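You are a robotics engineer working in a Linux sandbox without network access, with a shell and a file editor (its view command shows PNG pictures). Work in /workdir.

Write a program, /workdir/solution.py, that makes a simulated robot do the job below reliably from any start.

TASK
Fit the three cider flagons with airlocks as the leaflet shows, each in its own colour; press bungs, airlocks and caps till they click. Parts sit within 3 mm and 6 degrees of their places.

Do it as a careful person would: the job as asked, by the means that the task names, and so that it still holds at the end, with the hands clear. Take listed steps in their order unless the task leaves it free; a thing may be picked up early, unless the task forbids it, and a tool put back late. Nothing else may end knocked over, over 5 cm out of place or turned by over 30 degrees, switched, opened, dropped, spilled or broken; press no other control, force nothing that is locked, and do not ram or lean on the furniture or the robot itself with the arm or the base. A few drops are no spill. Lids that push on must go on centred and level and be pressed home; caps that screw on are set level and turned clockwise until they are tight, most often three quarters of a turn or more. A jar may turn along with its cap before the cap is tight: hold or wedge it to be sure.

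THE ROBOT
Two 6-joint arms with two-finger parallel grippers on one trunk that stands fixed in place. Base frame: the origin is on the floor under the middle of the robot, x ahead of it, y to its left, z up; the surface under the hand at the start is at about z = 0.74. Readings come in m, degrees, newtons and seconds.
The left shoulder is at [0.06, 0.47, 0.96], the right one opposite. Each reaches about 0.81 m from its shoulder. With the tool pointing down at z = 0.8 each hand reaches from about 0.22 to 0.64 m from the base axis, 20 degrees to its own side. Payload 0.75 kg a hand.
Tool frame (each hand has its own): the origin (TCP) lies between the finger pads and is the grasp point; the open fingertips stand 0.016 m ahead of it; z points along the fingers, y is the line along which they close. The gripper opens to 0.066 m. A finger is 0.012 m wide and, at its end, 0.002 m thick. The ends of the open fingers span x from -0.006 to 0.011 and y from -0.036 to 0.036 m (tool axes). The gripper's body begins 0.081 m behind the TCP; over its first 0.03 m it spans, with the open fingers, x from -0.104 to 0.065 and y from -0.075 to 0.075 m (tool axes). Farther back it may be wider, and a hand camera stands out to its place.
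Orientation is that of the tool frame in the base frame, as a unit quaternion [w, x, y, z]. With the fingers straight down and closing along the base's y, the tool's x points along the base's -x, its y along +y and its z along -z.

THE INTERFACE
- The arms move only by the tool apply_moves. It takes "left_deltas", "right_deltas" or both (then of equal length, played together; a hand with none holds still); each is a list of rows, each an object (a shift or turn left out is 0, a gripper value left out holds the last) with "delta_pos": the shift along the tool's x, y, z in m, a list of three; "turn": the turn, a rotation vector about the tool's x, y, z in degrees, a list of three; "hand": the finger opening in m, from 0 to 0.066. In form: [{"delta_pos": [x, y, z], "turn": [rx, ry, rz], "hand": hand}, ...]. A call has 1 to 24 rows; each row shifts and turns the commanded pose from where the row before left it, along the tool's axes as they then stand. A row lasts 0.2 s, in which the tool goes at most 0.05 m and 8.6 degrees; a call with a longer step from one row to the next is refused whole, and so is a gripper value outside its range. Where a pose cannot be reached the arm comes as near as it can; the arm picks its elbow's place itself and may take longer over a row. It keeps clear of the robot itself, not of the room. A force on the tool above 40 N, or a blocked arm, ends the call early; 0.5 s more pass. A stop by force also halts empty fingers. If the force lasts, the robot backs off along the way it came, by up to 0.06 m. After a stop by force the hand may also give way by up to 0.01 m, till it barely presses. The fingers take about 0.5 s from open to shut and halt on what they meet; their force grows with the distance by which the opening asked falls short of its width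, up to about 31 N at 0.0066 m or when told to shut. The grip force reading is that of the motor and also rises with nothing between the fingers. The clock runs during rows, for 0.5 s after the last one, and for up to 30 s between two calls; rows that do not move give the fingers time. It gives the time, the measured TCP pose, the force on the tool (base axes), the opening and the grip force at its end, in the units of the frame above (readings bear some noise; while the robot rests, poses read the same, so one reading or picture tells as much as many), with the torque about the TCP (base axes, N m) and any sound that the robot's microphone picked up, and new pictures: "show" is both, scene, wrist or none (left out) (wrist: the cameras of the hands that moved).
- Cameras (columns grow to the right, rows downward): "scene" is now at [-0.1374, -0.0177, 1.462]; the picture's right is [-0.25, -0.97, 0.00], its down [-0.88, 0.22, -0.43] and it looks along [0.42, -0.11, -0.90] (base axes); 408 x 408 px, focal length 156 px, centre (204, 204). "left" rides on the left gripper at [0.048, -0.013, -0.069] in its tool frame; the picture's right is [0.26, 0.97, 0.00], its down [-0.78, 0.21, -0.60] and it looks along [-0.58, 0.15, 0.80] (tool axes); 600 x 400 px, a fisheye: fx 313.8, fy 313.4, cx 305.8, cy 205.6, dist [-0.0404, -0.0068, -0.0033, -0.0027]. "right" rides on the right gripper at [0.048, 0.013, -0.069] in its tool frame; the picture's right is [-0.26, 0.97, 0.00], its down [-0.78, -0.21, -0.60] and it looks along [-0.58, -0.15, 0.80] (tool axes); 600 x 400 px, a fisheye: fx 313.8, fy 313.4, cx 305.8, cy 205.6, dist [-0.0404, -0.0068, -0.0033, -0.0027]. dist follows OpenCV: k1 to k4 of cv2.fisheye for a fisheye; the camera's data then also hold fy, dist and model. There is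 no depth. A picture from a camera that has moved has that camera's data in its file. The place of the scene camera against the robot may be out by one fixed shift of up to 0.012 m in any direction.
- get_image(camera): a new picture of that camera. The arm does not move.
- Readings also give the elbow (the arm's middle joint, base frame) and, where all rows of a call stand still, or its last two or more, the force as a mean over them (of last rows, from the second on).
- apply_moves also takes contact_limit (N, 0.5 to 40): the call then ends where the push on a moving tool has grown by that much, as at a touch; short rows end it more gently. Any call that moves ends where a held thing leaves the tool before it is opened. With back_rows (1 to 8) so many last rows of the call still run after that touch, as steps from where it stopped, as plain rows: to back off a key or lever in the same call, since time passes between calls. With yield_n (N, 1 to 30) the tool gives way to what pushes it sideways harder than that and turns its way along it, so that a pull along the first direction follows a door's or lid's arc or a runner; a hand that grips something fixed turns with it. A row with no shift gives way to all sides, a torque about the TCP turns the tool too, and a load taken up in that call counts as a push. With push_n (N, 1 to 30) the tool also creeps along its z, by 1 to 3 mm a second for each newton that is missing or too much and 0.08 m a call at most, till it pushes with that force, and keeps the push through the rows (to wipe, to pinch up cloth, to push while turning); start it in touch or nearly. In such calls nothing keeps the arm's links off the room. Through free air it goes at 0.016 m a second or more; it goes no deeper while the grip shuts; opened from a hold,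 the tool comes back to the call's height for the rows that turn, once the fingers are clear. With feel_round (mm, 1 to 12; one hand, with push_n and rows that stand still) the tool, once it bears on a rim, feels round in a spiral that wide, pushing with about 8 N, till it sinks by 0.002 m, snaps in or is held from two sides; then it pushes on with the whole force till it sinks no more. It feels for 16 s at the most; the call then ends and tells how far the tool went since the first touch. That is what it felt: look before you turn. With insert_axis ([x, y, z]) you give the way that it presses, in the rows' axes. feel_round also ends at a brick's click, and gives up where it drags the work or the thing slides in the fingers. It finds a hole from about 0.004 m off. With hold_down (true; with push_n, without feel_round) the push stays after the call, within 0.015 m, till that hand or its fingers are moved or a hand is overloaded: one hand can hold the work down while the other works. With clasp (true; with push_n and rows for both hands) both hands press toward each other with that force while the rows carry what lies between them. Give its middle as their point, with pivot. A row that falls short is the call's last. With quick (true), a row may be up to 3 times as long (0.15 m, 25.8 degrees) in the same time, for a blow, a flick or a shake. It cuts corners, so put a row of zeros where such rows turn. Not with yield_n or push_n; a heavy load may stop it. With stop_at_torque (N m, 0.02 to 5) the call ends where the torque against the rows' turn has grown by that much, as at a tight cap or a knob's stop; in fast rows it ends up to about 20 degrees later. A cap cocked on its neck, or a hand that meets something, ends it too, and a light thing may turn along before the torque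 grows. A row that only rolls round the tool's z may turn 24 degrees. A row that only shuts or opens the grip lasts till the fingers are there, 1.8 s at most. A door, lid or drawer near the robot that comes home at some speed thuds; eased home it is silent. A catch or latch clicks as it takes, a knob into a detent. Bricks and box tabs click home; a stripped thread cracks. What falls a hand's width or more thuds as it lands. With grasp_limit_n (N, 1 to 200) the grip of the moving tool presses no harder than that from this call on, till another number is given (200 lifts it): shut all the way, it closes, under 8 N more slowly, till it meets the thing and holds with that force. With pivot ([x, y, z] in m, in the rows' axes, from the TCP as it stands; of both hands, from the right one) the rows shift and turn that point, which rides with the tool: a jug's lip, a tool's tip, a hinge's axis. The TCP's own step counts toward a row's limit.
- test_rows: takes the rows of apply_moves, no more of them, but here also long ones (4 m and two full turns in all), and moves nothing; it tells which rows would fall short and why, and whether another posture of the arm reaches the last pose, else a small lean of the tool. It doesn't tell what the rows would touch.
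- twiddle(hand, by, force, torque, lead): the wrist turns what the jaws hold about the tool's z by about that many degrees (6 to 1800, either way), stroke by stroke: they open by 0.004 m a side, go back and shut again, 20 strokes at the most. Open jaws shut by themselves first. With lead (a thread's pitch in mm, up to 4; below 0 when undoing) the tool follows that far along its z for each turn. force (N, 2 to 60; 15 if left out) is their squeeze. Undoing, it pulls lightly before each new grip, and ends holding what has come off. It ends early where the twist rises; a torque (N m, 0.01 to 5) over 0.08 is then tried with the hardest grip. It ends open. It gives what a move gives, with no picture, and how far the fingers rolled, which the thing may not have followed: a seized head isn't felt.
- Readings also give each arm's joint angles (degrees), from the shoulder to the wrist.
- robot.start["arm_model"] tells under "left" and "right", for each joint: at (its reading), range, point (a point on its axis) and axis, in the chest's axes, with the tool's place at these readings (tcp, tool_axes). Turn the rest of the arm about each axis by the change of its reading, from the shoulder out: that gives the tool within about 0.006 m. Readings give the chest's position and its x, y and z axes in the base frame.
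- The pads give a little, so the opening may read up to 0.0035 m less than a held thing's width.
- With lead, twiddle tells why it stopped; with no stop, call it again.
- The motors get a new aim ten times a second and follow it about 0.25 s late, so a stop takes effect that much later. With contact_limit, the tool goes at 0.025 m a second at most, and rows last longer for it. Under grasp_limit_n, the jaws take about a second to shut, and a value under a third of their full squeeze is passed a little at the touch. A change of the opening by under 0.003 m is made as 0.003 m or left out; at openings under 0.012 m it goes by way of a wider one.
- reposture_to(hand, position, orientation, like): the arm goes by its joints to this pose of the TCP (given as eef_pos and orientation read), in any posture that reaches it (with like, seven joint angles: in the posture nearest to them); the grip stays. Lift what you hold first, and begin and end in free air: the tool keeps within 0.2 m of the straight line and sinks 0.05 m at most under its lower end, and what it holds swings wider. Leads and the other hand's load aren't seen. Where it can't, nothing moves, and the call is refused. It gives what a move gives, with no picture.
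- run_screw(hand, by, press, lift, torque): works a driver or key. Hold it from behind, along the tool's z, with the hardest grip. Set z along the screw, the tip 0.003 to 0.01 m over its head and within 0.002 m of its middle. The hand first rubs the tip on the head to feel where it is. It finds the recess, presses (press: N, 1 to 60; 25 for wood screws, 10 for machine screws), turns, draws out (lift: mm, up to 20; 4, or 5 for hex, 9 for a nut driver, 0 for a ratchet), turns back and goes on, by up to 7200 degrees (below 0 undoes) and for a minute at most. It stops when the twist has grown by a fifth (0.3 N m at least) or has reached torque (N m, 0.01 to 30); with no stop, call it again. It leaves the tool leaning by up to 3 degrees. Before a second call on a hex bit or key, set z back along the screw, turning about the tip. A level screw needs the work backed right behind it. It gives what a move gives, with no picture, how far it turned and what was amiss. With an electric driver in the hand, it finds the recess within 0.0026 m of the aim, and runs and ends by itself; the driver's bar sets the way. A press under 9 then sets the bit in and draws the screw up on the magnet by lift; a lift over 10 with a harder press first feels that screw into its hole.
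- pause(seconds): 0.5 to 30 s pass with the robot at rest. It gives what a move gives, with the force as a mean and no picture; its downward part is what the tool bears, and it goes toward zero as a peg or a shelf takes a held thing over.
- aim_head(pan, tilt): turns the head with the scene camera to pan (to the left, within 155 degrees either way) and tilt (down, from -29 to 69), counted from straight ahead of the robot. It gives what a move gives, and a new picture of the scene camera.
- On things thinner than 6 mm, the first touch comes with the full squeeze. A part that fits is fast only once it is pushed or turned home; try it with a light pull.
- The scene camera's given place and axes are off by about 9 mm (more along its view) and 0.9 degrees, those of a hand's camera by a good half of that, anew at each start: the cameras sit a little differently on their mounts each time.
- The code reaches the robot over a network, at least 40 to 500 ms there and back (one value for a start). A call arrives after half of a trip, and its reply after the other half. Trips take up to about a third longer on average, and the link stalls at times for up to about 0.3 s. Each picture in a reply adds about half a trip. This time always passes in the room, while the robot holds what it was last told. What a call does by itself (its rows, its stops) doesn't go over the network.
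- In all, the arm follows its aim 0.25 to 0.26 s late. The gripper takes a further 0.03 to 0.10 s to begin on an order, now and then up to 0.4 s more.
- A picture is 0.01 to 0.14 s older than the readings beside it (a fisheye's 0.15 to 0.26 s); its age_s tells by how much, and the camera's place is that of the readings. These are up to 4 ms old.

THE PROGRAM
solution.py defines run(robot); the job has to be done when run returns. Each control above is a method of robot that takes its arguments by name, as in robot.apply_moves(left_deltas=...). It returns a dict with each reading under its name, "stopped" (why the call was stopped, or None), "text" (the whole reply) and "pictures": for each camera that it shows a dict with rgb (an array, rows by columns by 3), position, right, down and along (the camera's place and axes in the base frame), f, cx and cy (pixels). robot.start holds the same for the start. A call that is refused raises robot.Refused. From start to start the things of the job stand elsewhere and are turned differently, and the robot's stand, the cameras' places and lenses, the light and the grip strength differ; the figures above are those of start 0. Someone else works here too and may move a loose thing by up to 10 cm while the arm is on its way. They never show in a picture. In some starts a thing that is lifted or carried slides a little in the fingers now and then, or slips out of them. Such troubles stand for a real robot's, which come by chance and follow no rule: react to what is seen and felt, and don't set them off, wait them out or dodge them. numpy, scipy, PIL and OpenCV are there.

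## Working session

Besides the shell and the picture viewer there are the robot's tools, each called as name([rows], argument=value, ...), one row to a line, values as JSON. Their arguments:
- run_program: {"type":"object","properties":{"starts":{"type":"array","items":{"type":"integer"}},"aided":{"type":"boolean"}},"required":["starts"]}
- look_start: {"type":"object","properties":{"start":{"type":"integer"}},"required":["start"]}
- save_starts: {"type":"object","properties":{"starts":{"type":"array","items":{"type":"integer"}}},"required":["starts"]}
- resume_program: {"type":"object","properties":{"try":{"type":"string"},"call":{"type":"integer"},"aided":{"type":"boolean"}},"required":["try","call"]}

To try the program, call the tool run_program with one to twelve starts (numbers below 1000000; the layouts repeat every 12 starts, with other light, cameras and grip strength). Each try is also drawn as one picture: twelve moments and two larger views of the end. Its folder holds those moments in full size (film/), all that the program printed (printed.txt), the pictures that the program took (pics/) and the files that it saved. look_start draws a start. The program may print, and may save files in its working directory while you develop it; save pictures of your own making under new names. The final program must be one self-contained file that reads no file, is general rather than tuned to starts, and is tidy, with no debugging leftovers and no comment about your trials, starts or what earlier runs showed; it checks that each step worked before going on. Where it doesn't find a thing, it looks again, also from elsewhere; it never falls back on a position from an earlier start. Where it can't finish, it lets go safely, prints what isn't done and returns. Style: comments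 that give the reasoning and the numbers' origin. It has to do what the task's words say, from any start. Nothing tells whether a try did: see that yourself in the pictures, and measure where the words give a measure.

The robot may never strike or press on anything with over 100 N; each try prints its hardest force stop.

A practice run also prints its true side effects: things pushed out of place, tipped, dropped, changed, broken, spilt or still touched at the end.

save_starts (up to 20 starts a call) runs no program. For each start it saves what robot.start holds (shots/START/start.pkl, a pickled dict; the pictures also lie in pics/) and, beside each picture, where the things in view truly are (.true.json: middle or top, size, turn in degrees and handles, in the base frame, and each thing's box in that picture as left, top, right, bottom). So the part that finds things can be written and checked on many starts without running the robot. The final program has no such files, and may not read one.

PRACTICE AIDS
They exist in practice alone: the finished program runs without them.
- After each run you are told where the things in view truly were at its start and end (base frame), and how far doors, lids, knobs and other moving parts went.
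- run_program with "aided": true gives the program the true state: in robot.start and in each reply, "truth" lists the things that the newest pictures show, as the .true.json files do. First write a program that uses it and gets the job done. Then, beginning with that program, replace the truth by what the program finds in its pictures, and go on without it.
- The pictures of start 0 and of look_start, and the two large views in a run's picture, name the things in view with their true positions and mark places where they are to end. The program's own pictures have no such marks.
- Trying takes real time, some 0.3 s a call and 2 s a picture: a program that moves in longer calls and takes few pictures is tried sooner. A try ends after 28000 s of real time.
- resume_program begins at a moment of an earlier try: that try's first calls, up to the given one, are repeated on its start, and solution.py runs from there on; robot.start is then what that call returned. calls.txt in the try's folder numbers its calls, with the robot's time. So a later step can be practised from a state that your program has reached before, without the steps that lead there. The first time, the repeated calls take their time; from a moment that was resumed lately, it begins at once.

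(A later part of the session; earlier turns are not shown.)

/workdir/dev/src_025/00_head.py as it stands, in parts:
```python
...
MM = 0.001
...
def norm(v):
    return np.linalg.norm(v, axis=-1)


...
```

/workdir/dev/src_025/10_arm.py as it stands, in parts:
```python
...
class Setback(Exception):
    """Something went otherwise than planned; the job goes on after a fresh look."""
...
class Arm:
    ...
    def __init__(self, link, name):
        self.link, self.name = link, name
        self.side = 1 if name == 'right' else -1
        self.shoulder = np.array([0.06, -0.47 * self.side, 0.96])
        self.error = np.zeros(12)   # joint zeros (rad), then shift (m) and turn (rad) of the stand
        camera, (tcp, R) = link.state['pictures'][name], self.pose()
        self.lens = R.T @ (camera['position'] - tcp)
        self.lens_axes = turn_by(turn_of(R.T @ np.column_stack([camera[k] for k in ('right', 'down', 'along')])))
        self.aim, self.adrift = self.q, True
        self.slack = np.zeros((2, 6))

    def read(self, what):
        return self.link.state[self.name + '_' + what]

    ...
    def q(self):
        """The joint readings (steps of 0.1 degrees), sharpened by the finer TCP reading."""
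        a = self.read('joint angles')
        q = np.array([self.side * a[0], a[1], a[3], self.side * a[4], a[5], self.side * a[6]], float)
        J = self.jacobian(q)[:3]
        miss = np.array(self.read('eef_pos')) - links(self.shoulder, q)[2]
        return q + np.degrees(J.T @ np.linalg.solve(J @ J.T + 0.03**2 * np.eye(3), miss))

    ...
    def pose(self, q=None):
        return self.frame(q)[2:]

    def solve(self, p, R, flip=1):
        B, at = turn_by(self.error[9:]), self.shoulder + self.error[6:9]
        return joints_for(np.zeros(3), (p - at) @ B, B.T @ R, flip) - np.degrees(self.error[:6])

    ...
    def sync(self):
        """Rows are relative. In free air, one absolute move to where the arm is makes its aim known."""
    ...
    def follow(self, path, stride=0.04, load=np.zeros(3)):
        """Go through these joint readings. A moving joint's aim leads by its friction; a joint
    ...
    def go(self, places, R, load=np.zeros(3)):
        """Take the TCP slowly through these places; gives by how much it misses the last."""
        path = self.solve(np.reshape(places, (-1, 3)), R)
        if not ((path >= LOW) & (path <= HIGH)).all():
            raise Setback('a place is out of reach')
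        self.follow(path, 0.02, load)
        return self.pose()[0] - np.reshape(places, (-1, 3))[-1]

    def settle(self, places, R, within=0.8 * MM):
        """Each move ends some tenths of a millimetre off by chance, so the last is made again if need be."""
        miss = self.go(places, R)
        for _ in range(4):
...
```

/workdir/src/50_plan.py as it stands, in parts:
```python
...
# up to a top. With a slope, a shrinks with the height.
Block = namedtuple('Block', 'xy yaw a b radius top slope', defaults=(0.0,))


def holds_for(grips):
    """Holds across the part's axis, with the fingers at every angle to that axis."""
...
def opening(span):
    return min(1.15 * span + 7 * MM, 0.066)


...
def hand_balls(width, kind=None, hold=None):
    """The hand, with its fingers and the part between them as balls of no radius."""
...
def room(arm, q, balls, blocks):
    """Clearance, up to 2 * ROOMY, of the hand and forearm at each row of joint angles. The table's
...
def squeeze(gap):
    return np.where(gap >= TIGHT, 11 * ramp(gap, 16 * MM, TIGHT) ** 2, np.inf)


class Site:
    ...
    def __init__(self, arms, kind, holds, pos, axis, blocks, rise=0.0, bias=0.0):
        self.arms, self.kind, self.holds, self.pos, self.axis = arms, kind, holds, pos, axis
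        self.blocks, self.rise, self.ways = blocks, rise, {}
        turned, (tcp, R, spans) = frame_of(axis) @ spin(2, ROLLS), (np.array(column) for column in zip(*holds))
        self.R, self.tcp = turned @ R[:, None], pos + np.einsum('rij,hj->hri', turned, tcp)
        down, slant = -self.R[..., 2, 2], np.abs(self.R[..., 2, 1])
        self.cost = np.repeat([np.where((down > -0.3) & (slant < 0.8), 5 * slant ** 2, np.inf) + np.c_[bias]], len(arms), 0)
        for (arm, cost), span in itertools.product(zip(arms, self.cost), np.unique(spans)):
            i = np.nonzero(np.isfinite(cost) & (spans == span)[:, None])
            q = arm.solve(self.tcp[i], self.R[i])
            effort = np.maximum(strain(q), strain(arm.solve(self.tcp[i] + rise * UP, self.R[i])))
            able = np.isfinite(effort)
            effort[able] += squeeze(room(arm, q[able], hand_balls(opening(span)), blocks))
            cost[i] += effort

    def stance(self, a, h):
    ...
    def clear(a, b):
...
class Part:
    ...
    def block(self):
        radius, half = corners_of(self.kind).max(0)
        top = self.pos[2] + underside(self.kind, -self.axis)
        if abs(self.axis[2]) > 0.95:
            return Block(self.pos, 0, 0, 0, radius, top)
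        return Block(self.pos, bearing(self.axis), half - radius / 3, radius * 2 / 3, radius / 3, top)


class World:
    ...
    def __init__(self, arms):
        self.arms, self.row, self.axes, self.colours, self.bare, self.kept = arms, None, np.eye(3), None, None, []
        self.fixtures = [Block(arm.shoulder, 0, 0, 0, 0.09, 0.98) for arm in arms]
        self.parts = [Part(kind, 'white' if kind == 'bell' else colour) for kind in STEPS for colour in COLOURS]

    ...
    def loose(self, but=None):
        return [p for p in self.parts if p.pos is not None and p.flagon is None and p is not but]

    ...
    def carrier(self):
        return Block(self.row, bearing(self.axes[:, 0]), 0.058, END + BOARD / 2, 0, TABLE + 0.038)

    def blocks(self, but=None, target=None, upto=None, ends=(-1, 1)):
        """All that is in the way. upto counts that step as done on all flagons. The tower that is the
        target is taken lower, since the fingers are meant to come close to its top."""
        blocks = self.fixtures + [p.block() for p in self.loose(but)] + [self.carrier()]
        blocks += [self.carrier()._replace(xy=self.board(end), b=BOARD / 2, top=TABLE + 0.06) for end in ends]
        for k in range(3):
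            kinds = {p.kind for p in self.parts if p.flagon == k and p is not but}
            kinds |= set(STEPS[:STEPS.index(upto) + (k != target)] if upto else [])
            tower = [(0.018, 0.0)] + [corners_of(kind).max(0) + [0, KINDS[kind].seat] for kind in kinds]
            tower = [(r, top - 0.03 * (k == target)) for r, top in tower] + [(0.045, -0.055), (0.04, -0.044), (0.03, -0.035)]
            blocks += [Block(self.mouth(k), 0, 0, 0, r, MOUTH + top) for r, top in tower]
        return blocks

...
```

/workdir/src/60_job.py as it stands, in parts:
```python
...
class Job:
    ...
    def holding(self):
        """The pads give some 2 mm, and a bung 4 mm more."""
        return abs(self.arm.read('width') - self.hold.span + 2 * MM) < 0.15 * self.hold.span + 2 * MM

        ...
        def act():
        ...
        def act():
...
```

```bash
cd /workdir; sed -n 1,420p src/60_job.py
```

```text
# ---------------------------------------------------------------- the job
# Postures from which a hand camera sees the table: turn toward the middle, distance from the
# shoulder, height, lean and twist of the hand. The first is also where an idle arm waits.
OUTLOOKS = ((-30, 0.32, 1.12, -10, 0), (15, 0.33, 1.12, -10, 0), (55, 0.36, 1.12, -10, -20), (45, 0.5, 1.08, 10, 0),
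            (28, 0.5, 1.08, 0, 80), (15, 0.5, 1.08, 10, 0), (0, 0.46, 1.08, 0, -80), (-15, 0.5, 1.08, 10, 0))
HARD = 8.0      # a grip that costs more than this has under 5 mm of room
# The quality of a fit that is surely right, and of one that will do: glare and dull edges cost a
# right fit up to a third of its outline, while one on the wrong rims seldom keeps more than half.
SURE, FAIR = 0.68, 0.55


class Impasse(Exception):
    """The job can't go on."""


def outlook(arm, turn, radius, z, lean, twist):
    return arm.solve(np.r_[arm.shoulder[:2], z] + radius * heading(arm.side * turn), attitude(arm.side * (turn + twist), lean))


def swing_to(a, b):
    """The shortest rotation that takes direction a to direction b."""
    return turn_by(unit(np.cross(a, b)) * np.radians(angle(a, b)))


class Job:
    def __init__(self, robot):
        self.link = Link(robot)
        self.arms = [Arm(self.link, name) for name in ('right', 'left')]
        self.world, self.grid = World(self.arms), Grid(0.004)
        self.arm = None                 # the arm that is out
        self.part = self.hold = None    # what it holds, and how
        self.stance = None              # where it has left free air
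        self.at_start = None            # the world as it was first seen

    # ---- moving
    def travel(self, arm, goal):
        self.back_out()
        if self.arm not in (None, arm):
            self.travel(self.arm, outlook(self.arm, *OUTLOOKS[0]))
        self.arm = arm
        for _ in range(2):
            arm.sync()
            balls = hand_balls(arm.read('width'), self.part and self.part.kind, self.hold)
            path = route(arm, arm.q.clip(LOW, HIGH), goal, balls, self.world.blocks(self.part))
            if path is None:
                raise Setback('there is no free way')
            arm.follow(path)
            if norm(arm.pose()[0] - arm.pose(goal)[0]) < 0.015 and np.abs(arm.q - goal).max() < 8:
                return
            arm.adrift = True
        raise Setback('the arm did not get there')

    def arrive(self, stance, width=None):
        """Go to the outer end of a stance's way."""
        self.travel(stance.arm, stance.arm.solve(stance.tcp + stance.way[-1], stance.R))
        if width is not None:
            stance.arm.grip(width)
        self.stance = stance

    def back_out(self):
        """Leave by the way that the hand came."""
        stance, self.stance = self.stance, None
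        if stance:
            places = stance.tcp + stance.way
            places = places[norm(places - stance.arm.pose()[0]).argmin() + 1:]
            path = stance.arm.solve(places, stance.R)
            path = path[np.isfinite(path).all(1)].clip(LOW, HIGH)
            if len(path):
                stance.arm.follow(path, 0.02)

    def move_stance(self, old, new, turn):
        """Keep the stance as it stood to a thing that is at new, not at old, and turned."""
        s = self.stance
        self.stance = s._replace(tcp=new + turn @ (s.tcp - old), R=turn @ s.R, way=s.way @ turn.T)
        return self.stance

    def let_go(self, width):
        """The arm is soft: it would spring through what it leans on, so its push is taken off first."""
        self.arm.follow([self.arm.q])
        self.arm.grip(width)
        self.part = self.hold = None

    # ---- looking
    def survey(self):
        """Calibrate cameras and arms on what is on the table, then find all of it."""
        world, views = self.world, []
        for arm in sorted(self.arms, key=lambda a: abs(a.pose()[0][1])):
            arm.sync()
            arm.follow([outlook(arm, *OUTLOOKS[0])])
        for arm in self.arms:
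            own = []
            for i, posture in enumerate(OUTLOOKS):
                arm.follow([outlook(arm, *posture)])
                own.append(arm.look())
                if i == 1:
                    arm.grip(0.03)
                    own.append(arm.look())
                    arm.grip(0.066)
            arm.follow([outlook(arm, *OUTLOOKS[0])])
            locate_camera(arm, own)
            views += own
        bearings = Bearings(self.arms)
        for view in views:
            for s in scan(view, dict.fromkeys(COLOURS, ('ring', 'bung', 'cap')), lambda p: 0.12 < p[0] < 0.9, slack=15):
                if s.score > 0.6:
                    bearings.add(view, s[:2], s.pos, TABLE + underside(s.kind, UP))
        if bearings.seen:
            bearings.solve((30, 15, 8, 4, 2, 2), 1)
        for view in views:
            view.place()
        if not self.place_row(views):
            raise Impasse('the flagons are not to be seen')
        self.at_start = copy.copy(world)
        world.colours = read_stripes(views, [world.mouth(k) for k in range(3)])
        cells = self.grid.xy.reshape(-1, 2).T
        middle, yaw, score = find_stand(views, self.grid, beside(world.carrier(), *cells).reshape(self.grid.xy.shape[:2]) < 0.016)
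        world.fixtures += [Block(middle, yaw, 0.03, 0.095, 0, TABLE + 0.026)] * (score > 0.5)
        bare, (foot, yaw, score) = find_table(views, self.grid)
        # The leaflet is a tent 0.42 m wide, 0.193 m deep and 0.265 m high.
        world.fixtures += [Block(foot + 0.0965 * heading(yaw)[:2], yaw, 0.0965, 0.21, 0, TABLE + 0.265, 0.0965 / 0.265)] * (score > 0.3)
        self.take_stock(views, False)
        covered = np.minimum.reduce([beside(b, *cells) for b in world.blocks()[2:]]).reshape(bare.shape) < 0.025
        top = cv2.morphologyEx(np.uint8((bare > 0.6) | covered), cv2.MORPH_CLOSE, np.ones((5, 5)))
        top = cv2.distanceTransform(top, cv2.DIST_L2, 3) * self.grid.cell
        world.bare = lambda xy: top[self.grid.index(xy)] > 0.05
        self.search()

    def place_row(self, views):
        middle, yaw, score = find_mouths(views, self.grid)
        if score > 0.4:
            self.world.set_row(middle, yaw)
            found = max((measure(v, self.world.body(), doubt(3, [0.5, 0.5, 1.5])) for v in views), key=lambda f: f.count)
            self.world.set_row(found.pos, bearing(found.R[:, 0]))
        return score > 0.4

    def look_around(self, points):
        """Pictures of these points from all sides, then of the whole table."""
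        postures = [p for point in points for p in self.world.vantages(point)]
        for arm, q in postures + [(arm, outlook(arm, *o)) for arm in self.arms for o in OUTLOOKS]:
            with contextlib.suppress(Setback):
                self.travel(arm, q)
                if self.part is None and arm.read('width') < 0.06:
                    arm.grip(0.066)
                yield arm.look()

    def find_row(self):
        views = []
        for view in self.look_around([self.world.row]):
            views.append(view)
            if len(views) > 1 and self.place_row(views):
                return
        raise Impasse('the flagons are not to be seen')

    def take_stock(self, views, any_rest):
        """Place the parts that are missing, by what these pictures show that is not accounted for."""
        world, wanted = self.world, {}
        for part in world.parts:
            if part.flagon is None:
                wanted.setdefault(part.colour, set()).add(part.kind)
        solid = world.fixtures + [world.carrier()]

        def where(pos):
            return 0.12 < pos[0] < 0.9 and min(beside(b, *pos[:2, None])[0] for b in solid) > -0.005
        found = [s for v in views for s in scan(v, {c: sorted(k) for c, k in wanted.items()}, where, [world.body()], any_rest, 3)]
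        for s, *_ in clusters(found):
            lost = [p for p in world.parts if (p.kind, p.colour) == s[:2] and p.pos is None]
            if lost and all(beside(p.block(), *s.pos[:2, None])[0] > 0.008 for p in world.loose()):
                lost[0].put(s.pos, s.axis)

    def search(self):
        """Look for missing parts: first where they were last, then everywhere."""
        def lost():
            return [p for p in self.world.parts if p.pos is None]
        if lost():
            for view in self.look_around([p.last for p in lost() if p.last is not None]):
                self.take_stock([view], True)
                if not lost():
                    return
            raise Impasse('not to be found: ' + ', '.join(p.name for p in lost()))

    def see_loose(self, view, part):
        """A part near where it was last seen, as it lies to this camera."""
        others = [self.world.body(but=part)] + [p.body() for p in self.world.loose(part) if norm(p.pos - part.pos) < 0.08]
        body, lying = part.body(), abs(part.axis[2]) < 0.95
        found = measure(view, body, doubt([4, 4, 3], [1, 1, 6 if lying else 1]), others)
        if found.quality < SURE:
            near = scan(view, {part.colour: [part.kind]}, lambda p: norm(p - part.pos) < 0.13, others[:1], True, 3)
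            starts = [(s.pos, frame_of(s.axis)) for s in near if all(norm(s.pos - p.pos) > 0.02 for p in self.world.loose(part))]
            found = finest([found] + [measure(view, (body[0], *start), doubt(4, 4), others) for start in starts + [found[:2]]])
        if found.quality < FAIR:
            part.lose()
            raise Setback('the %s is not where it was' % part.name)
        return found

    def see_row(self, view, k, but=None, known=None, others=()):
        """Flagon k as it stands to this camera; known is what a picture from close by has given."""
        pieces, pos, R = self.world.body(k, but)
        fits = [measure(view, (pieces, known.pos, known.R), known.spread + doubt(1.0, 0.3), others)] if known else []
        if not known or fits[0].quality < SURE:
            fits.append(measure(view, (pieces, pos, R), doubt([4, 4, 3], [0.5, 0.5, 1]), others))
        found = finest(fits)
        if found.quality > SURE:
            self.world.set_row(found.pos, bearing(found.R[:, 0]), k)
        elif found.quality < FAIR and known:
            return known
        elif found.quality < FAIR:
            self.find_row()
            raise Setback('the flagons were not where they had been')
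        return found

    def holding(self):
        """The pads give some 2 mm, and a bung 4 mm more."""
        return abs(self.arm.read('width') - self.hold.span + 2 * MM) < 0.15 * self.hold.span + 2 * MM

    def see_held(self, view, others=()):
        """Measure the hold: between the pads a part can slide, and turn about the closing line."""
        part, hold, tool = self.part, self.hold, view.tool
        if not self.holding():
            raise Setback('the %s is not in the fingers' % part.name)
        squash = min((view.width + 1.7 * MM) / hold.span, 1) if part.kind == 'bung' else 1
        squash = tool @ np.diag([1, squash, 1]) @ tool.T
        pieces, R = pieces_of(part.kind, part.colour), tool @ hold.R.T
        pos, pad = view.tcp - R @ hold.tcp, view.tcp + tool @ [PAD, 0, TIP - 6 * MM]
        found = measure(view, (pieces, pos, squash @ R), doubt([2, 0.8, 2], [1.5, 4, 1.5], tool), others)
        for degrees in sorted(range(-72, 73, 12), key=abs):
            if found.quality < SURE:
                turn = turn_by(np.radians(degrees) * tool[:, 1])
                body = pieces, pad + turn @ (pos - pad), squash @ turn @ R
                found = finest([found, measure(view, body, doubt([5, 1, 5], [3, 6, 3], tool), others)])
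        if found.quality < FAIR:
            raise Setback('the %s is not to be made out in the fingers' % part.name)
        R = turn_by(turn_of(np.linalg.solve(squash, found.R)))
        self.hold = Hold(R.T @ (view.tcp - found.pos), R.T @ tool, hold.span)
        return pieces, found.pos, found.R

    # ---- handling
    def take(self, part, stance):
        arm, old = stance.arm, (part.pos, part.axis)
        self.arrive(stance, opening(stance.hold.span))
        for i in (len(stance.way) - 1, 2):
            if i == 2:
                arm.go(stance.tcp + stance.way[:1:-1], stance.R)
            view = arm.look()
            if i == 2 or view.shows(part.pos, 15):
                found = self.see_loose(view, part)
                axis = found.R[:, 2]
                part.put(found.pos, axis)
                if norm(found.pos - old[0]) > 0.012 or angle(axis, old[1]) > 15:
                    raise Setback('the %s has been moved' % part.name)
                stance, old = self.move_stance(old[0], found.pos, swing_to(old[1], part.axis)), (found.pos, part.axis)
        arm.settle(stance.tcp + stance.way[1], stance.R, 1.2 * MM)
        arm.settle(stance.tcp, stance.R, 1.2 * MM)
        # 20 N hold the soft parts without squashing them; the long airlock needs the full grip.
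        arm.grip(0, 200 if part.kind == 'airlock' else 20)
        (tcp, tool), R = arm.pose(), frame_of(part.axis)
        centred = old[0] + tool[:, 1] * (tool[:, 1] @ (tcp - old[0]))
        self.part, self.hold = part, Hold(R.T @ (tcp - centred), R.T @ tool, stance.hold.span)
        if not self.holding():
            self.let_go(opening(stance.hold.span))
            raise Setback('the grip on the %s failed' % part.name)
        self.back_out()
        self.see_held(arm.look())

    def put_down(self, site=None):
        """Set the held part on the table: at the given site, or else wherever it can go."""
        world, part, arm = self.world, self.part, self.arm
        if site:
            site = Site([arm], part.kind, [self.hold], site.pos, site.axis, world.blocks(part))
        if not site or not site.best():
            sites = [s for s in world.rest_sites(part, [self.hold], [arm], arm.pose()[0]) if s.best()]
            if not sites:
                raise Impasse('there is no place to put the %s down' % part.name)
            site = min(sites, key=lambda s: s.best().cost + 3 * (part.kind != 'airlock' and s.axis[2] < 0.5))
        stance = site.best()
        self.arrive(stance)
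        # The table's height is known to some 2 mm here; the arm is soft enough for that.
        arm.go(stance.tcp + stance.way[:0:-1], stance.R)
        arm.go(stance.tcp, stance.R)
        part.put(site.pos, site.axis)
        self.let_go(opening(self.hold.span))
        self.back_out()

    def line_up(self, k, row):
        """Look at the held part and at flagon k, and move the stance so that their axes are one. Gives
        the flagon, how far the part's lower end was off its axis, and its height above home."""
        part, stance, size = self.part, self.stance, KINDS[self.part.kind]
        view = self.arm.look()
        held = self.see_held(view, [self.world.body(k, part)])
        row = self.see_row(view, k, part, row, [held])
        R = swing_to(stance.R @ self.hold.R[2], row.R[:, 2]) @ stance.R
        self.stance = stance._replace(tcp=row.pos + (size.seat + size.release) * row.R[:, 2] + R @ self.hold.R.T @ self.hold.tcp, R=R)
        end = row.R.T @ (held[1] - underside(part.kind, UP) * held[2][:, 2] - row.pos)
        return row, norm(end[:2]), end[2] + underside(part.kind, UP) - size.seat

    def insert(self, k):
        """Lower the held part onto flagon k and let go of it there. False if this hold won't do."""
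        part, arm, size = self.part, self.arm, KINDS[self.part.kind]
        planned = self.world.seat_site(part, k, [self.hold], [arm]).best()
        if planned is None:
            return False
        self.arrive(planned)
        clicks = self.link.clicks

        def above(height, shifts=0):
            if angle(self.hold.R[2], planned.hold.R[2]) > 12:
                self.stance = self.stance._replace(R=arm.pose()[1])
                raise Setback('the %s has turned in the fingers' % part.name)
            return self.stance.tcp + (height - size.release) * UP + shifts, self.stance.R

        row, off, height = self.line_up(k, None)
        arm.go(*above(size.release, [w for w in planned.way[::-1] if w[2] >= size.meets - size.release + 0.011]))
        for _ in range(3):
            arm.settle(*above(size.meets + 5 * MM), 1.2 * MM)
            row, off, height = self.line_up(k, row)
            if off < 2.5 * MM:
                break
        # Bungs and stems have under 0.5 mm of play, less than the arm's scatter, and lead-ins of 3 mm in
        # all. The joints' friction keeps the arm from giving way to a lead-in, but a small circle frees them.
        circle = np.r_[1.2 * MM * heading(np.arange(0, 361, 60)), [np.zeros(3)]]
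        for _ in range(6):
            if height > size.meets - 1.5 * MM:
                height = size.meets + 1.5 * MM
                arm.settle(*above(height), 0.7 * MM)
            while height > size.release and self.link.clicks == clicks:
                height = max(height - (3.5 * MM if height > size.meets - 11 * MM else 1), size.release)
                if arm.go(*above(height))[2] > 2 * MM and arm.go(*above(height, circle))[2] > 2 * MM:
                    break
            if self.link.clicks == clicks:
                row, off, height = self.line_up(k, row)
            if self.link.clicks > clicks or (height < (size.meets + size.release) / 2 and off < 4 * MM):
                part.flagon, part.pos, part.axis = k, self.world.seat(k, part.kind), UP
                self.stance = self.stance._replace(tcp=arm.pose()[0], R=arm.pose()[1])
                self.let_go(opening(self.hold.span))
                self.back_out()
                part.clicked = self.link.clicks > clicks
                return True
            if height > size.meets - 1.5 * MM or off > 4 * MM:
                arm.go(arm.pose()[0] + (size.meets + 3 * MM - height) * UP, arm.pose()[1])
                height = size.meets
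        raise Setback('the %s did not go in' % part.name)

    def see_fitted(self, view, part):
        """The flagon, and how far the part on it is from home and from upright."""
        row = self.see_row(view, part.flagon, part, others=[part.body()])
        pieces, home = pieces_of(part.kind, part.colour), row.pos + KINDS[part.kind].seat * row.R[:, 2]
        others = [(self.world.body(part.flagon, part)[0], row.pos, row.R)]
        found = measure(view, (pieces, home, row.R), doubt(1.5, 2), others)
        if found.quality < SURE:
            wide = measure(view, (pieces, home + KINDS[part.kind].meets / 3 * UP, row.R), doubt([4, 4, 8], 12), others)
            found = wide if wide.quality > found.quality + 0.1 else found
        return row, found, row.R.T @ (found.pos - home), angle(found.R[:, 2], row.R[:, 2])

    def press_home(self, part):
        """Check a part that has been put on, and press it till it clicks if it is of that kind."""
        if part.kind not in PRESS or part.clicked:
            view = self.arm.look()
        else:
            stance = self.world.press_site(part).best()
            if stance is None:
                raise Impasse('the %s is out of reach for pressing' % part.name)
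            self.arrive(stance, stance.hold.span)
            view = self.arm.look()
        seat = self.world.seat(part.flagon, part.kind)
        row, found, off, tilt = self.see_fitted(view, part)
        if found.quality < 0.4 and not part.clicked:
            part.lose()
            raise Setback('the %s is not on its flagon' % part.name)
        loose = part.kind in PRESS and not part.clicked
        if not part.clicked and (norm(off[:2]) > (5 if loose else 3.5) * MM or off[2] > (9 if loose else 5) * MM or tilt > (15 if loose else 8)):
            part.flagon, part.pos, part.axis = None, found.pos, found.R[:, 2]
            raise Setback('the %s sits wrongly' % part.name)
        if loose:
            arm, clicks = self.arm, self.link.clicks
            stance = self.move_stance(seat, row.pos + KINDS[part.kind].seat * row.R[:, 2], np.eye(3))
            arm.go(stance.tcp + stance.way[:0:-1], stance.R)
            arm.settle(stance.tcp + (max(off[2], 0) + 4 * MM) * UP, stance.R, 1.2 * MM)
            arm.go(stance.tcp - MM * UP, stance.R)
            easy = arm.aim
            # Bungs click at about 20 N, caps at 8; the robot's own stop is at a reading of 40.
            for _ in range(16):
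                if self.link.clicks > clicks or arm.force[2] > 31 or norm(arm.force[:2]) > 20:
                    break
                arm.push(-3.5 * UP)
            arm.play(arm.rows([easy], 0.01))
            self.back_out()
            part.clicked = self.link.clicks > clicks
            if not part.clicked:
                raise Setback('the %s did not click' % part.name)
        part.home = True

    def swing(self, end, pull, stance):
        """Slide one end of the carrier by its board, which is low enough not to tip it."""
        world, arm, before = self.world, stance.arm, copy.copy(self.world)
        self.arrive(stance, opening(stance.hold.span))
        arm.go(stance.tcp + stance.way[:0:-1], stance.R)
        arm.settle(stance.tcp, stance.R, 2 * MM)
        start, sign, done, force = arm.pose()[0], np.sign(pull), 0.0, 6.0
        try:
            if abs(arm.grip(0) - BOARD) > 4 * MM:
                raise Setback('the grip on the carrier failed')
            # It takes about 13 N, and the pads hold little more. A hand that merely trails its aim also
            # bears down and adds to that, so the force is fed forward, pointing a little upward.
            for _ in range(30):
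                there = before.swung(end, done + sign * 7 * MM)
                turn, way = there.axes @ before.axes.T, -sign * there.axes[:, 0]
                miss = arm.go(there.row + turn @ (start - before.row), turn @ stance.R, force * (way + 0.45 * UP)) @ way
                force = np.clip(force - 0.5 * miss / MM, 0, 20)
                done = (start - arm.pose()[0]) @ before.axes[:, 0]
                if sign * done > abs(pull) - 4 * MM:
                    break
        finally:
            there = before.swung(end, done)
            world.row, world.axes = there.row, there.axes
            self.stance = self.move_stance(before.row, there.row, there.axes @ before.axes.T)._replace(tcp=arm.pose()[0])
            self.let_go(opening(stance.hold.span))
            self.find_row()

    # ---- the order of things
```

```bash
cd /workdir; sed -n '421,$p' src/60_job.py; cat dev/build.sh dev/hook.py
```

```text
    def persist(self, what, act, tries=8):
        """Repeat act till it says that it is done."""
        for _ in range(tries):
            try:
                if act():
                    return
            except Setback as why:
                print('%s: %s' % (what, why))
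                self.recover()
        raise Impasse(what + ' failed')

    def recover(self):
        arm, part = self.arm, self.part
        if part and not self.holding():
            part.pos = np.r_[arm.pose()[0][:2], TABLE]
            part.lose()
            self.let_go(0.04 if self.stance else 0.066)
        with contextlib.suppress(Setback):
            self.back_out()

    def flagon_for(self, part):
        if part.colour in COLOURS:
            return self.world.colours.index(part.colour)
        taken = [p.flagon for p in self.world.parts if p.kind == part.kind]
        return next(k for k in (1, 0, 2) if k not in taken)

    def stage(self, part):
        """Move a part, before its turn, to where it will be easy to take."""
        def act():
            leg = None
            if self.part is None:
                self.search()
                leg = self.world.plan(part, self.flagon_for(part), True)
                if leg is None:
                    return True
                self.take(part, leg.take)
            self.put_down(leg and leg.site)
            return True
        self.persist('moving the ' + part.name, act)

    def slide_to(self, goal):
        """Push the carrier till both ends are within 15 mm of where they are in that world."""
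        def act():
            world = self.world
            pulls = {end: (world.row - goal.row + end * END * (world.axes - goal.axes)[:, 1]) @ goal.axes[:, 0] for end in (-1, 1)}
            ends = sorted((end for end in pulls if abs(pulls[end]) > 0.015), key=lambda end: -abs(pulls[end]))
            for end in ends:
                stance = world.handle(end, pulls[end])
                if stance:
                    return self.swing(end, pulls[end], stance)
            return not ends
        self.persist('sliding the carrier', act)

    def make_room(self, stuck):
        """Fetch parts that the hand can't get at, with the carrier slid forward for the while."""
        world = self.world
        for _ in range(3):
            swings, clear = world.swings_for(stuck)
            goals = list(itertools.accumulate(swings, lambda w, swing: w.swung(*swing), initial=copy.copy(world)))
            world.kept += [w.carrier()._replace(radius=0.01) for w in goals]
            for part in clear:
                self.stage(part)
            for goal in goals[1:]:
                self.slide_to(goal)
            for part in sorted(stuck, key=world.trouble):
                self.stage(part)
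            stuck = [p for p in stuck if world.trouble(p) > HARD]
            if not stuck:
                break
            for part in [p for p in world.loose() if p not in stuck and norm(p.pos - stuck[0].pos) < 0.1]:
                self.stage(part)
        self.slide_to(self.at_start)
        world.kept = []

    def prepare(self, kind):
        """Before the towers grow by this step, fetch what they would put out of reach."""
        world = self.world
        costs = {p: (world.trouble(p), world.trouble(p, kind)) for p in world.loose()}
        stuck = [p for p, (now, _) in costs.items() if now > HARD]
        if stuck:
            self.make_room(stuck)
        for part, (now, later) in costs.items():
            if part not in stuck and later > now + 4:
                self.stage(part)

    def mount(self, part):
        world, tried = self.world, 0

        def act():
            nonlocal tried
            if part.flagon is None:
                k, leg = self.flagon_for(part), None
                if self.part is None:
                    self.search()
                    leg, tried = world.plan(part, k), 0
                    if leg is None:
                        return self.make_room([part])
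                    self.take(part, leg.take)
                    if not leg.site.rise:
                        return self.put_down(leg.site)
                tried += 1
                if tried > 4 or not self.insert(k):
                    return self.put_down()
            self.press_home(part)
            return True
        self.persist('fitting the ' + part.name, act, 16)

    def work(self):
        self.survey()
        for kind in STEPS:
            self.prepare(kind)
            # The middle flagon comes first, while neither neighbour has grown.
            for k in (1, 0, 2):
                self.search()
                fitting = [p for p in self.world.loose() if p.kind == kind and self.flagon_for(p) == k]
                self.mount(min(fitting, key=lambda p: norm(p.pos - self.world.mouth(k))))

    def leave(self):
        """End with empty hands, clear of everything."""
        with contextlib.suppress(Setback, Impasse):
            self.recover()
            if self.part:
                self.put_down()
        with contextlib.suppress(Setback, Impasse):
            if self.at_start:
                self.slide_to(self.at_start)
        with contextlib.suppress(Setback):
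            if self.arm:
                self.travel(self.arm, outlook(self.arm, *OUTLOOKS[0]))


def run(robot):
    job = Job(robot)
    try:
        job.work()
    except (Impasse, Setback, robot.Refused) as why:
        print('stopped:', why)
    job.leave()
    undone = [p.name for p in job.world.parts if not p.home]
    print('not done: ' + ', '.join(undone) if undone else 'all three airlocks are fitted')
cd /workdir; cat src/*.py > solution.py; [ "$1" = final ] || cat dev/hook.py >> solution.py; python -c "import solution" && wc -l solution.py


# ---- development hooks (not part of the final program)
import pickle, time, traceback, builtins
np.set_printoptions(precision=1, suppress=True, linewidth=220)
_LOG = open('log.txt', 'w'); _D = dict(looks=[], fits=[], calls=[]); _N = [0]; _T0 = time.time(); _J = []
def say(*a): builtins.print(_N[0], *a, file=_LOG, flush=True)
def print(*a): say('PRINT', *a)
_call = Link.call
def call(self, name, **k):
    r = _call(self, name, **k); _N[0] += 1
    _D['calls'].append({x: v for x, v in r.items() if x not in ('pictures', 'truth', 'text') and 'chest' not in x})
    if r.get('heard') or r['stopped'] or 'out of reach' in r['text']: say('  !!', r.get('heard'), str(r['stopped'])[:90], 'REACH' * ('out of reach' in r['text']))
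    return r
Link.call = call
_look = Arm.look
def look(self):
    v = _look(self); v.n = len(_D['looks']); v.truth = self.link.state.get('truth', [])
    _D['looks'].append(dict(call=_N[0], arm=self.name, q=v.q, width=v.width, truth=v.truth, cam={k: x for k, x in self.link.state['pictures'][self.name].items() if k != 'rgb'})); return v
Arm.look = look
def _true(v, name, near):
    kind = name.split()[-1]
    ts = [t for t in v.truth if t['name'].endswith(kind) and (kind == 'bell' or t['name'].startswith(name.split()[0]))]
    return min(ts, key=lambda t: norm(np.array(t['centre']) - near)) if ts else None
_measure = measure
def measure(view, body, prior, others=()):
    f = _measure(view, body, prior, others); nm = lambda p: [k for k, s in SOLIDS.items() if s is p.solid][0]
    pk = lambda b: ([(nm(p), p.paint, p.at) for p in b[0]], b[1], b[2]); who = __import__('sys')._getframe(1).f_code.co_name
    _D['fits'].append(dict(n=view.n, who=who, body=pk(body), prior=prior, others=[pk(b) for b in others], fit=tuple(f)))
    if who == '<listcomp>': who = 'see_loose'
    if who != '<genexpr>':
        name = str(body[0][0].paint) + ' ' + nm(body[0][0]); t = _true(view, 'flagon carrier' if 'flagon' in name else name, f.pos); e = ''
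        if t:
            c = np.array(t['centre'])
            if 'flagon' in name: c = np.r_[c[:2], MOUTH] + spin(2, t['yaw'] + 90) @ -body[0][1].at
            e = 'est-true %s ttilt %s' % ((f.pos - c) * 1000, t['tilt'])
        say('     v%d' % view.n, who, name, 'q %.2f n %d' % (f.quality, f.count), 'moved', (f.pos - body[1]) * 1000, '%.1f°' % angle(f.R[:, 2], body[2][:, 2]), e)
    return f
def _desc(s): return '%s lean %.0f roll %.0f cost %.1f q %s' % (s.arm.name, np.degrees(np.arctan2(-s.R[2, 0], -s.R[2, 2])), np.degrees(np.arcsin(s.R[2, 1])), s.cost, s.arm.solve(s.tcp, s.R).round().astype(int))
def _wrap(cls, name, text):
    fn = getattr(cls, name)
    def w(self, *a, **k):
        say(name, text(self, *a, **k), 'clock', (self.link.state['clock'])); return fn(self, *a, **k)
    setattr(cls, name, w)
_wrap(Job, 'take', lambda j, p, s: '%s %s' % (p.name, p.pos * 1000)); _wrap(Job, 'arrive', lambda j, s, w=None: _desc(s))
_wrap(Job, 'insert', lambda j, k: k); _wrap(Job, 'press_home', lambda j, p: p.name); _wrap(Job, 'swing', lambda j, *a: '%d %.0f row %s yaw %.1f' % (a[0], a[1] * 1000, j.world.row * 1000, bearing(j.world.axes[:, 0])))
_wrap(Job, 'put_down', lambda j, s=None: s and s.pos * 1000); _wrap(Job, 'prepare', lambda j, k: k); _wrap(Job, 'find_row', lambda j: '')
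_lu = Job.line_up
def line_up(self, k, row):
    r = _lu(self, k, row); say('   line_up off %.1f in %.1f' % (r[1] * 1000, (KINDS[self.part.kind].meets - r[2]) * 1000)); return r
Job.line_up = line_up
_go = Arm.go
def go(self, p, R, load=np.zeros(3)):
    m = _go(self, p, R, load); say('       go%s z %.1f' % (len(np.reshape(p, (-1, 3))), np.reshape(p, (-1, 3))[-1, 2] * 1000), 'miss', m * 1000, 'F', self.force, 'load %.1f' % norm(load) if load.any() else ''); return m
Arm.go = go
_push = Arm.push
def push(self, f): _push(self, f); say('       push', self.pose()[0] * 1000, 'F', self.force)
Arm.push = push
_grip = Arm.grip
def grip(self, w, limit=200):
    r = _grip(self, w, limit)
    if w == 0: say('       grip %.1f' % (r * 1000), self.read('grasp_force'))
    return r
Arm.grip = grip
_fr = Job.find_row
def find_row(self): _fr(self); say('found row', self.world.row * 1000, bearing(self.world.axes[:, 0]))
Job.find_row = find_row
_init = Job.__init__
def init(self, robot): _init(self, robot); _J.append(self)
Job.__init__ = init
_survey = Job.survey
def survey(self):
    _survey(self); w = self.world
    say('row', w.row * 1000, bearing(w.axes[:, 0]), w.colours, [(b.xy[:2] * 1000, b.yaw) for b in w.fixtures[2:]], [np.degrees(a.error[:6]) for a in self.arms], [a.lens * 1000 for a in self.arms])
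Job.survey = survey
_run = run
def run(robot):
    try: _run(robot)
    except Exception: say(traceback.format_exc()); builtins.print('CRASH')
    finally:
        _D['cal'] = {a.name: (a.error, a.lens, a.lens_axes) for a in _J[0].arms}; say('real time', time.time() - _T0); pickle.dump(_D, open('d.pkl', 'wb'))
```

```bash
cd /workdir; cp -r src dev/src_028; python - <<'E'
import re
def sub(f,a,b):
    s=open(f).read(); assert s.count(a)==1,(f,a,s.count(a)); open(f,'w').write(s.replace(a,b))
sub('src/10_arm.py',"""        self.slack = np.zeros((2, 6))
""","""        self.slack = np.zeros((2, 6))
        self.shunned = []           # postures in which something has just gone wrong
""")
sub('src/10_arm.py',"""        self.follow(path, 0.02, load)
        return self.pose()[0] - np.reshape(places, (-1, 3))[-1]
""","""        self.follow(path, 0.02, load)
        miss = self.pose()[0] - np.reshape(places, (-1, 3))[-1]
        if self.adrift and norm(miss) > 5 * MM:
            raise Setback('the arm fell short')
        return miss
""")
sub('src/50_plan.py',"""            effort[able] += squeeze(room(arm, q[able], hand_balls(opening(span)), blocks))
""","""            effort[able] += squeeze(room(arm, q[able], hand_balls(opening(span)), blocks))
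            effort[able] += sum(2 * (np.abs(q[able] - failed).max(1) < 12) for failed in arm.shunned)
""")
sub('src/50_plan.py',"""        self.fixtures = [Block(arm.shoulder, 0, 0, 0, 0.09, 0.98) for arm in arms]
""","""        self.fixtures = []
""")
sub('src/50_plan.py',"""        blocks = self.fixtures + [p.block() for p in self.loose(but)] + [self.carrier()]
""","""        blocks = TRUNK + self.fixtures + [p.block() for p in self.loose(but)] + [self.carrier()]
""")
sub('src/50_plan.py',"""defaults=(0.0,))
""","""defaults=(0.0,))
# The robot's trunk and shoulders, as far out as test_rows has the hands keep clear of them.
TRUNK = [Block((0, 0), 0, 0.17, 0.6, 0, 0.85)] + [Block((0.06, y), 0, 0, 0, 0.105, 0.98) for y in (-0.47, 0.47)]
""")
sub('src/60_job.py',"world.blocks()[2:]","world.blocks()[len(TRUNK):]")
sub('src/60_job.py',"""        self.stance = None              # where it has left free air
""","""        self.stance = None              # where it has left free air
        self.aimed = None               # the stance that it has last set out for
""")
sub('src/60_job.py',"""        for _ in range(2):
            arm.sync()
""","""        for last in (False, True):
            arm.sync()
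""")
sub('src/60_job.py',"""            if norm(arm.pose()[0] - arm.pose(goal)[0]) < 0.015 and np.abs(arm.q - goal).max() < 8:
                return
""","""            there = norm(arm.pose()[0] - arm.pose(goal)[0]) < 0.015 and np.abs(arm.q - goal).max() < 8
            if there and (last or not arm.adrift):
                return
""")
sub('src/60_job.py',"""        \"\"\"Go to the outer end of a stance's way.\"\"\"
""","""        \"\"\"Go to the outer end of a stance's way.\"\"\"
        self.aimed = stance
""")
sub('src/60_job.py',"""                if act():
                    return
""","""                if act():
                    for arm in self.arms:
                        arm.shunned.clear()
                    return
""")
sub('src/60_job.py',"""        arm, part = self.arm, self.part
        if part and not self.holding():
""","""        arm, part, aimed = self.arm, self.part, self.aimed
        if aimed:
            aimed.arm.shunned.append(aimed.arm.solve(aimed.tcp, aimed.R))
        if part and not self.holding():
""")
sub('dev/hook.py',"w.fixtures[2:]","w.fixtures")
E
sh dev/build.sh; cat dev/p1.py; cat dev/lib.py | head -60; ls dev
```

```text
1897 solution.py
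from lib import *
def true_world(s):
    D,T=pickle.load(open(f'/workdir/dev/d{s}.pkl','rb'))
    L=FakeLink(dict(D[0]['r'],pictures={d['h']:d['pic'] for d in D[:2]})); arms=[Arm(L,h) for h in('right','left')]
    W=World(arms); tr={t['name']:t for t in T}; c=tr['flagon carrier']['centre']; W.row=np.r_[c[:2],MOUTH]
    st=tr['airlock stand']; W.fixtures.append(Block(np.array(st['centre']),st['yaw'],.095,.03,0,TABLE+.026))
    lf=tr.get('leaflet')
    if lf is None:
        a,V,S,T2=calibrated(s); f=find_table(S,Grid(.004))[1]; lf=dict(centre=f[0]+.0965*heading(f[1])[:2],yaw=f[1]-90)
    W.fixtures.append(Block(np.array(lf['centre']),lf['yaw']+90,.0965,.21,0,TABLE+.265,.0965/.265))
    W.bare=lambda xy:np.abs(xy[:,1]-c[1])<.7
    for k,cc,p,a in parts(T):
        x=next(x for x in W.parts if (x.kind,x.colour)==(k,cc) and x.pos is None); x.pos,x.axis=p,a
    return W
def desc(s):
    q=s.arm.solve(s.tcp,s.R); return f"{s.arm.name[0]} lean{np.degrees(np.arctan2(-s.R[2,0],-s.R[2,2])):.0f} roll{np.degrees(np.arcsin(s.R[2,1])):.0f} c{s.cost:.1f} n{len(s.way)} q{q[2:].round().astype(int)}"
if __name__=='__main__':
  for s in map(int,sys.argv[1:]):
    W=true_world(s); t0=time.time(); out=[]
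    for p in W.parts:
        a=W.pick_site(p).best(); b=W.pick_site(p,p.kind).best()
        if a is None or b is None or b.cost>3: out.append(f"  {p.name} {p.pos[:2]} now {a and desc(a)} | later {b and round(b.cost,1)}")
    print(s,'t %.1f'%(time.time()-t0)); print('\n'.join(out))
import glob,pickle,sys,time,os
os.environ.setdefault('OPENBLAS_NUM_THREADS','1')
for _f in sorted(glob.glob('/workdir/src/*.py')): exec(compile(open(_f).read(),_f,'exec'),globals())
np.set_printoptions(precision=2,suppress=True,linewidth=190)
cv2.setNumThreads(1)
def sheet(ims,cols,out='/workdir/v/a.png'):
    ims=list(ims)
    while len(ims)%cols: ims.append(ims[0]*0)
    cv2.imwrite(out,np.vstack([np.hstack(ims[i:i+cols]) for i in range(0,len(ims),cols)]))
class FakeLink:
    def __init__(s,state): s.state=state
def dataset(s):
    D,T=pickle.load(open(f'/workdir/dev/d{s}.pkl','rb'))
    L=FakeLink(dict(D[0]['r'],pictures={d['h']:d['pic'] for d in D[:2]})); arms={h:Arm(L,h) for h in('right','left')}; V=[]
    for d in D:
        L.state=d['r']; v=View(arms[d['h']],d['pic']); v.i=d['i']; V.append(v)
    return arms,V,T
def parts(T):
    for t in T:
        k=t['name'].split()[-1]
        if k in SOLIDS and 'carrier' not in t['name']:
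            yield k,t['name'].split()[0].replace('float','white'),np.array(t['centre'])-[0,0,0 if k in('ring','bung','airlock') else -.0005],(UP if k!='airlock' else -heading(t['yaw']))
def bgr(v,g=1): return (np.clip(v.rgb,0,1)[...,::-1]**g*255).astype(np.uint8).copy()
def crop(v,pieces,pos,R,size=.04,px=360,others=(),text='',at=None):
    at=pos if at is None else at
    u=v.project(at); w=size/norm(at-v.eye)*314; s=px/2/w
    im=cv2.warpAffine(bgr(v,.8),np.array([[s,0,px/2-s*u[0]],[0,s,px/2-s*u[1]]]),(px,px),flags=cv2.INTER_CUBIC)
    if pieces:
        P,uv,ac,ow,bd=v.outline(pieces,pos,R,others)
        if len(P):
            off=v.edges(uv,ac,2,np.where(bd,np.array([str(p.paint) for p in pieces])[ow],''))
            for q,o,b in zip(uv,off,bd): cv2.circle(im,tuple((((q-u)*s+px/2)*16).astype(int).tolist()),14,((0,255,255) if b else (255,255,0)) if abs(o)<1 else (255,0,0),-1,cv2.LINE_AA,4)
    cv2.putText(im,text,(3,14),0,.45,(255,255,255),1,cv2.LINE_AA); return im
def calibrated(s):
    arms,V,T=dataset(s); cal,th,A,B=pickle.load(open(f'/workdir/dev/cal{s}.pkl','rb'))
    for h,a in arms.items(): a.error,a.lens,a.lens_axes=cal[h]
    for v in V: v.place()
    fro=lambda p:np.r_[spin(2,-th)[:2,:2]@(np.array(p[:2])-B)+A,p[2:]]
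    T=[dict(t,centre=fro(t['centre']),yaw=t['yaw']-th) for t in T]
    S=[v for a in arms.values() for v in [v for v in V if v.arm is a and v.i>0][:7]]
    return arms,V,S,T
class Run:
    """A dev run's pictures and fits."""
    def __init__(s,name):
        s.dir='/workdir/runs/'+name; s.D=pickle.load(open(s.dir+'/d.pkl','rb')); s.fits=s.D['fits']
        s.files=sorted((f for f in glob.glob(s.dir+'/pics/*.png') if not os.path.basename(f).startswith('000_')),key=lambda f:int(os.path.basename(f).split('_')[0]))
        s.arms={}
        for h,(e,l,la) in s.D['cal'].items():
            a=Arm.__new__(Arm); a.name=h; a.side=1 if h=='right' else -1; a.shoulder=np.array([0.06,-0.47*a.side,0.96]); a.error,a.lens,a.lens_axes=e,l,la; s.arms[h]=a
    def view(s,n):
        L=s.D['looks'][n]; a=s.arms[L['arm']]
        class A: q=L['q']; read=staticmethod(lambda w:L['width']); pose=a.pose; lens=a.lens; lens_axes=a.lens_axes
        v=View(A,dict(L['cam'],rgb=cv2.imread(s.files[n])[...,::-1].copy())); v.arm=a; v.truth=L['truth']; v.n=n; v.call=L['call']; return v
def unpack(b): return [Piece(SOLIDS[n],p,at) for n,p,at in b[0]],b[1],b[2]
B.pkl
base0.py
build.sh
cal0.pkl
cal1.pkl
cal10.pkl
cal11.pkl
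cal2.pkl
cal3.pkl
cal4.pkl
cal5.pkl
cal6.pkl
cal7.pkl
cal8.pkl
cal9.pkl
d0.pkl
d1.pkl
d10.pkl
d11.pkl
d2.pkl
d3.pkl
d4.pkl
d5.pkl
d6.pkl
d7.pkl
d8.pkl
d9.pkl
data.py
extra.py
hook.py
layouts.pkl
lib.py
mounts.pkl
mounts2.pkl
p1.py
p2.py
p3.py
p4.py
p5.py
p6.py
plot.py
pnp0.pkl
pnp1.pkl
pnp10.pkl
pnp11.pkl
pnp2.pkl
pnp3.pkl
pnp4.pkl
pnp5.pkl
pnp6.pkl
pnp7.pkl
pnp8.pkl
pnp9.pkl
r1.py
r10.py
r11.py
r2.py
r3.py
r4.py
r5.py
r6.py
r7.py
r8.py
r9.py
shape.pkl
sheet.py
src_021
src_023
src_025
src_028
t1.py
t2.py
t3.py
t4.py
t5.py
t6.py
t7.py
u1.py
u2.py
u3.py
u4.py
u5.py
u6.py
u7.py
vis0.py
w1.py
w2.py
w3.py
w4.py
x0.py
x9.py
```

```bash
cd /workdir/dev; time python p1.py 0 1 2 3 4 5 6 7 8 9 10 11 2>&1 | cut -c1-170
```

```text
0 t 5.8

1 t 5.3
  red bung [ 0.56 -0.09] now r lean25 roll0 c5.5 n7 q[ 39  25  67 -76] | later 10.4
2 t 5.5

3 t 4.5
  green airlock [ 0.72 -0.2 ] now r lean5 roll-45 c7.0 n7 q[  44   34   30 -133] | later 7.0
  white bell [0.6  0.12] now None | later None
  green cap [ 0.62 -0.01] now None | later None
4 t 4.7
  purple airlock [ 0.64 -0.01] now None | later None
5 t 5.7

6 t 5.3
  red airlock [ 0.55 -0.01] now None | later None
  white bell [0.56 0.11] now l lean-25 roll0 c1.8 n7 q[  56  -26   59 -106] | later 3.2
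  purple cap [ 0.56 -0.09] now r lean35 roll0 c9.9 n7 q[ 46  38  62 -87] | later None
7 t 4.9
  purple ring [ 0.64 -0.04] now None | later None
  green airlock [ 0.48 -0.15] now r lean-15 roll7 c10.3 n7 q[48 14 81 28] | later 11.8
8 t 5.7

9 t 4.4
  purple airlock [ 0.63 -0.05] now None | later None
10 t 5.2
  purple ring [0.57 0.  ] now None | later None
11 t 6.4

real	1m20.561s
user	1m16.561s
sys	0m2.430s
```

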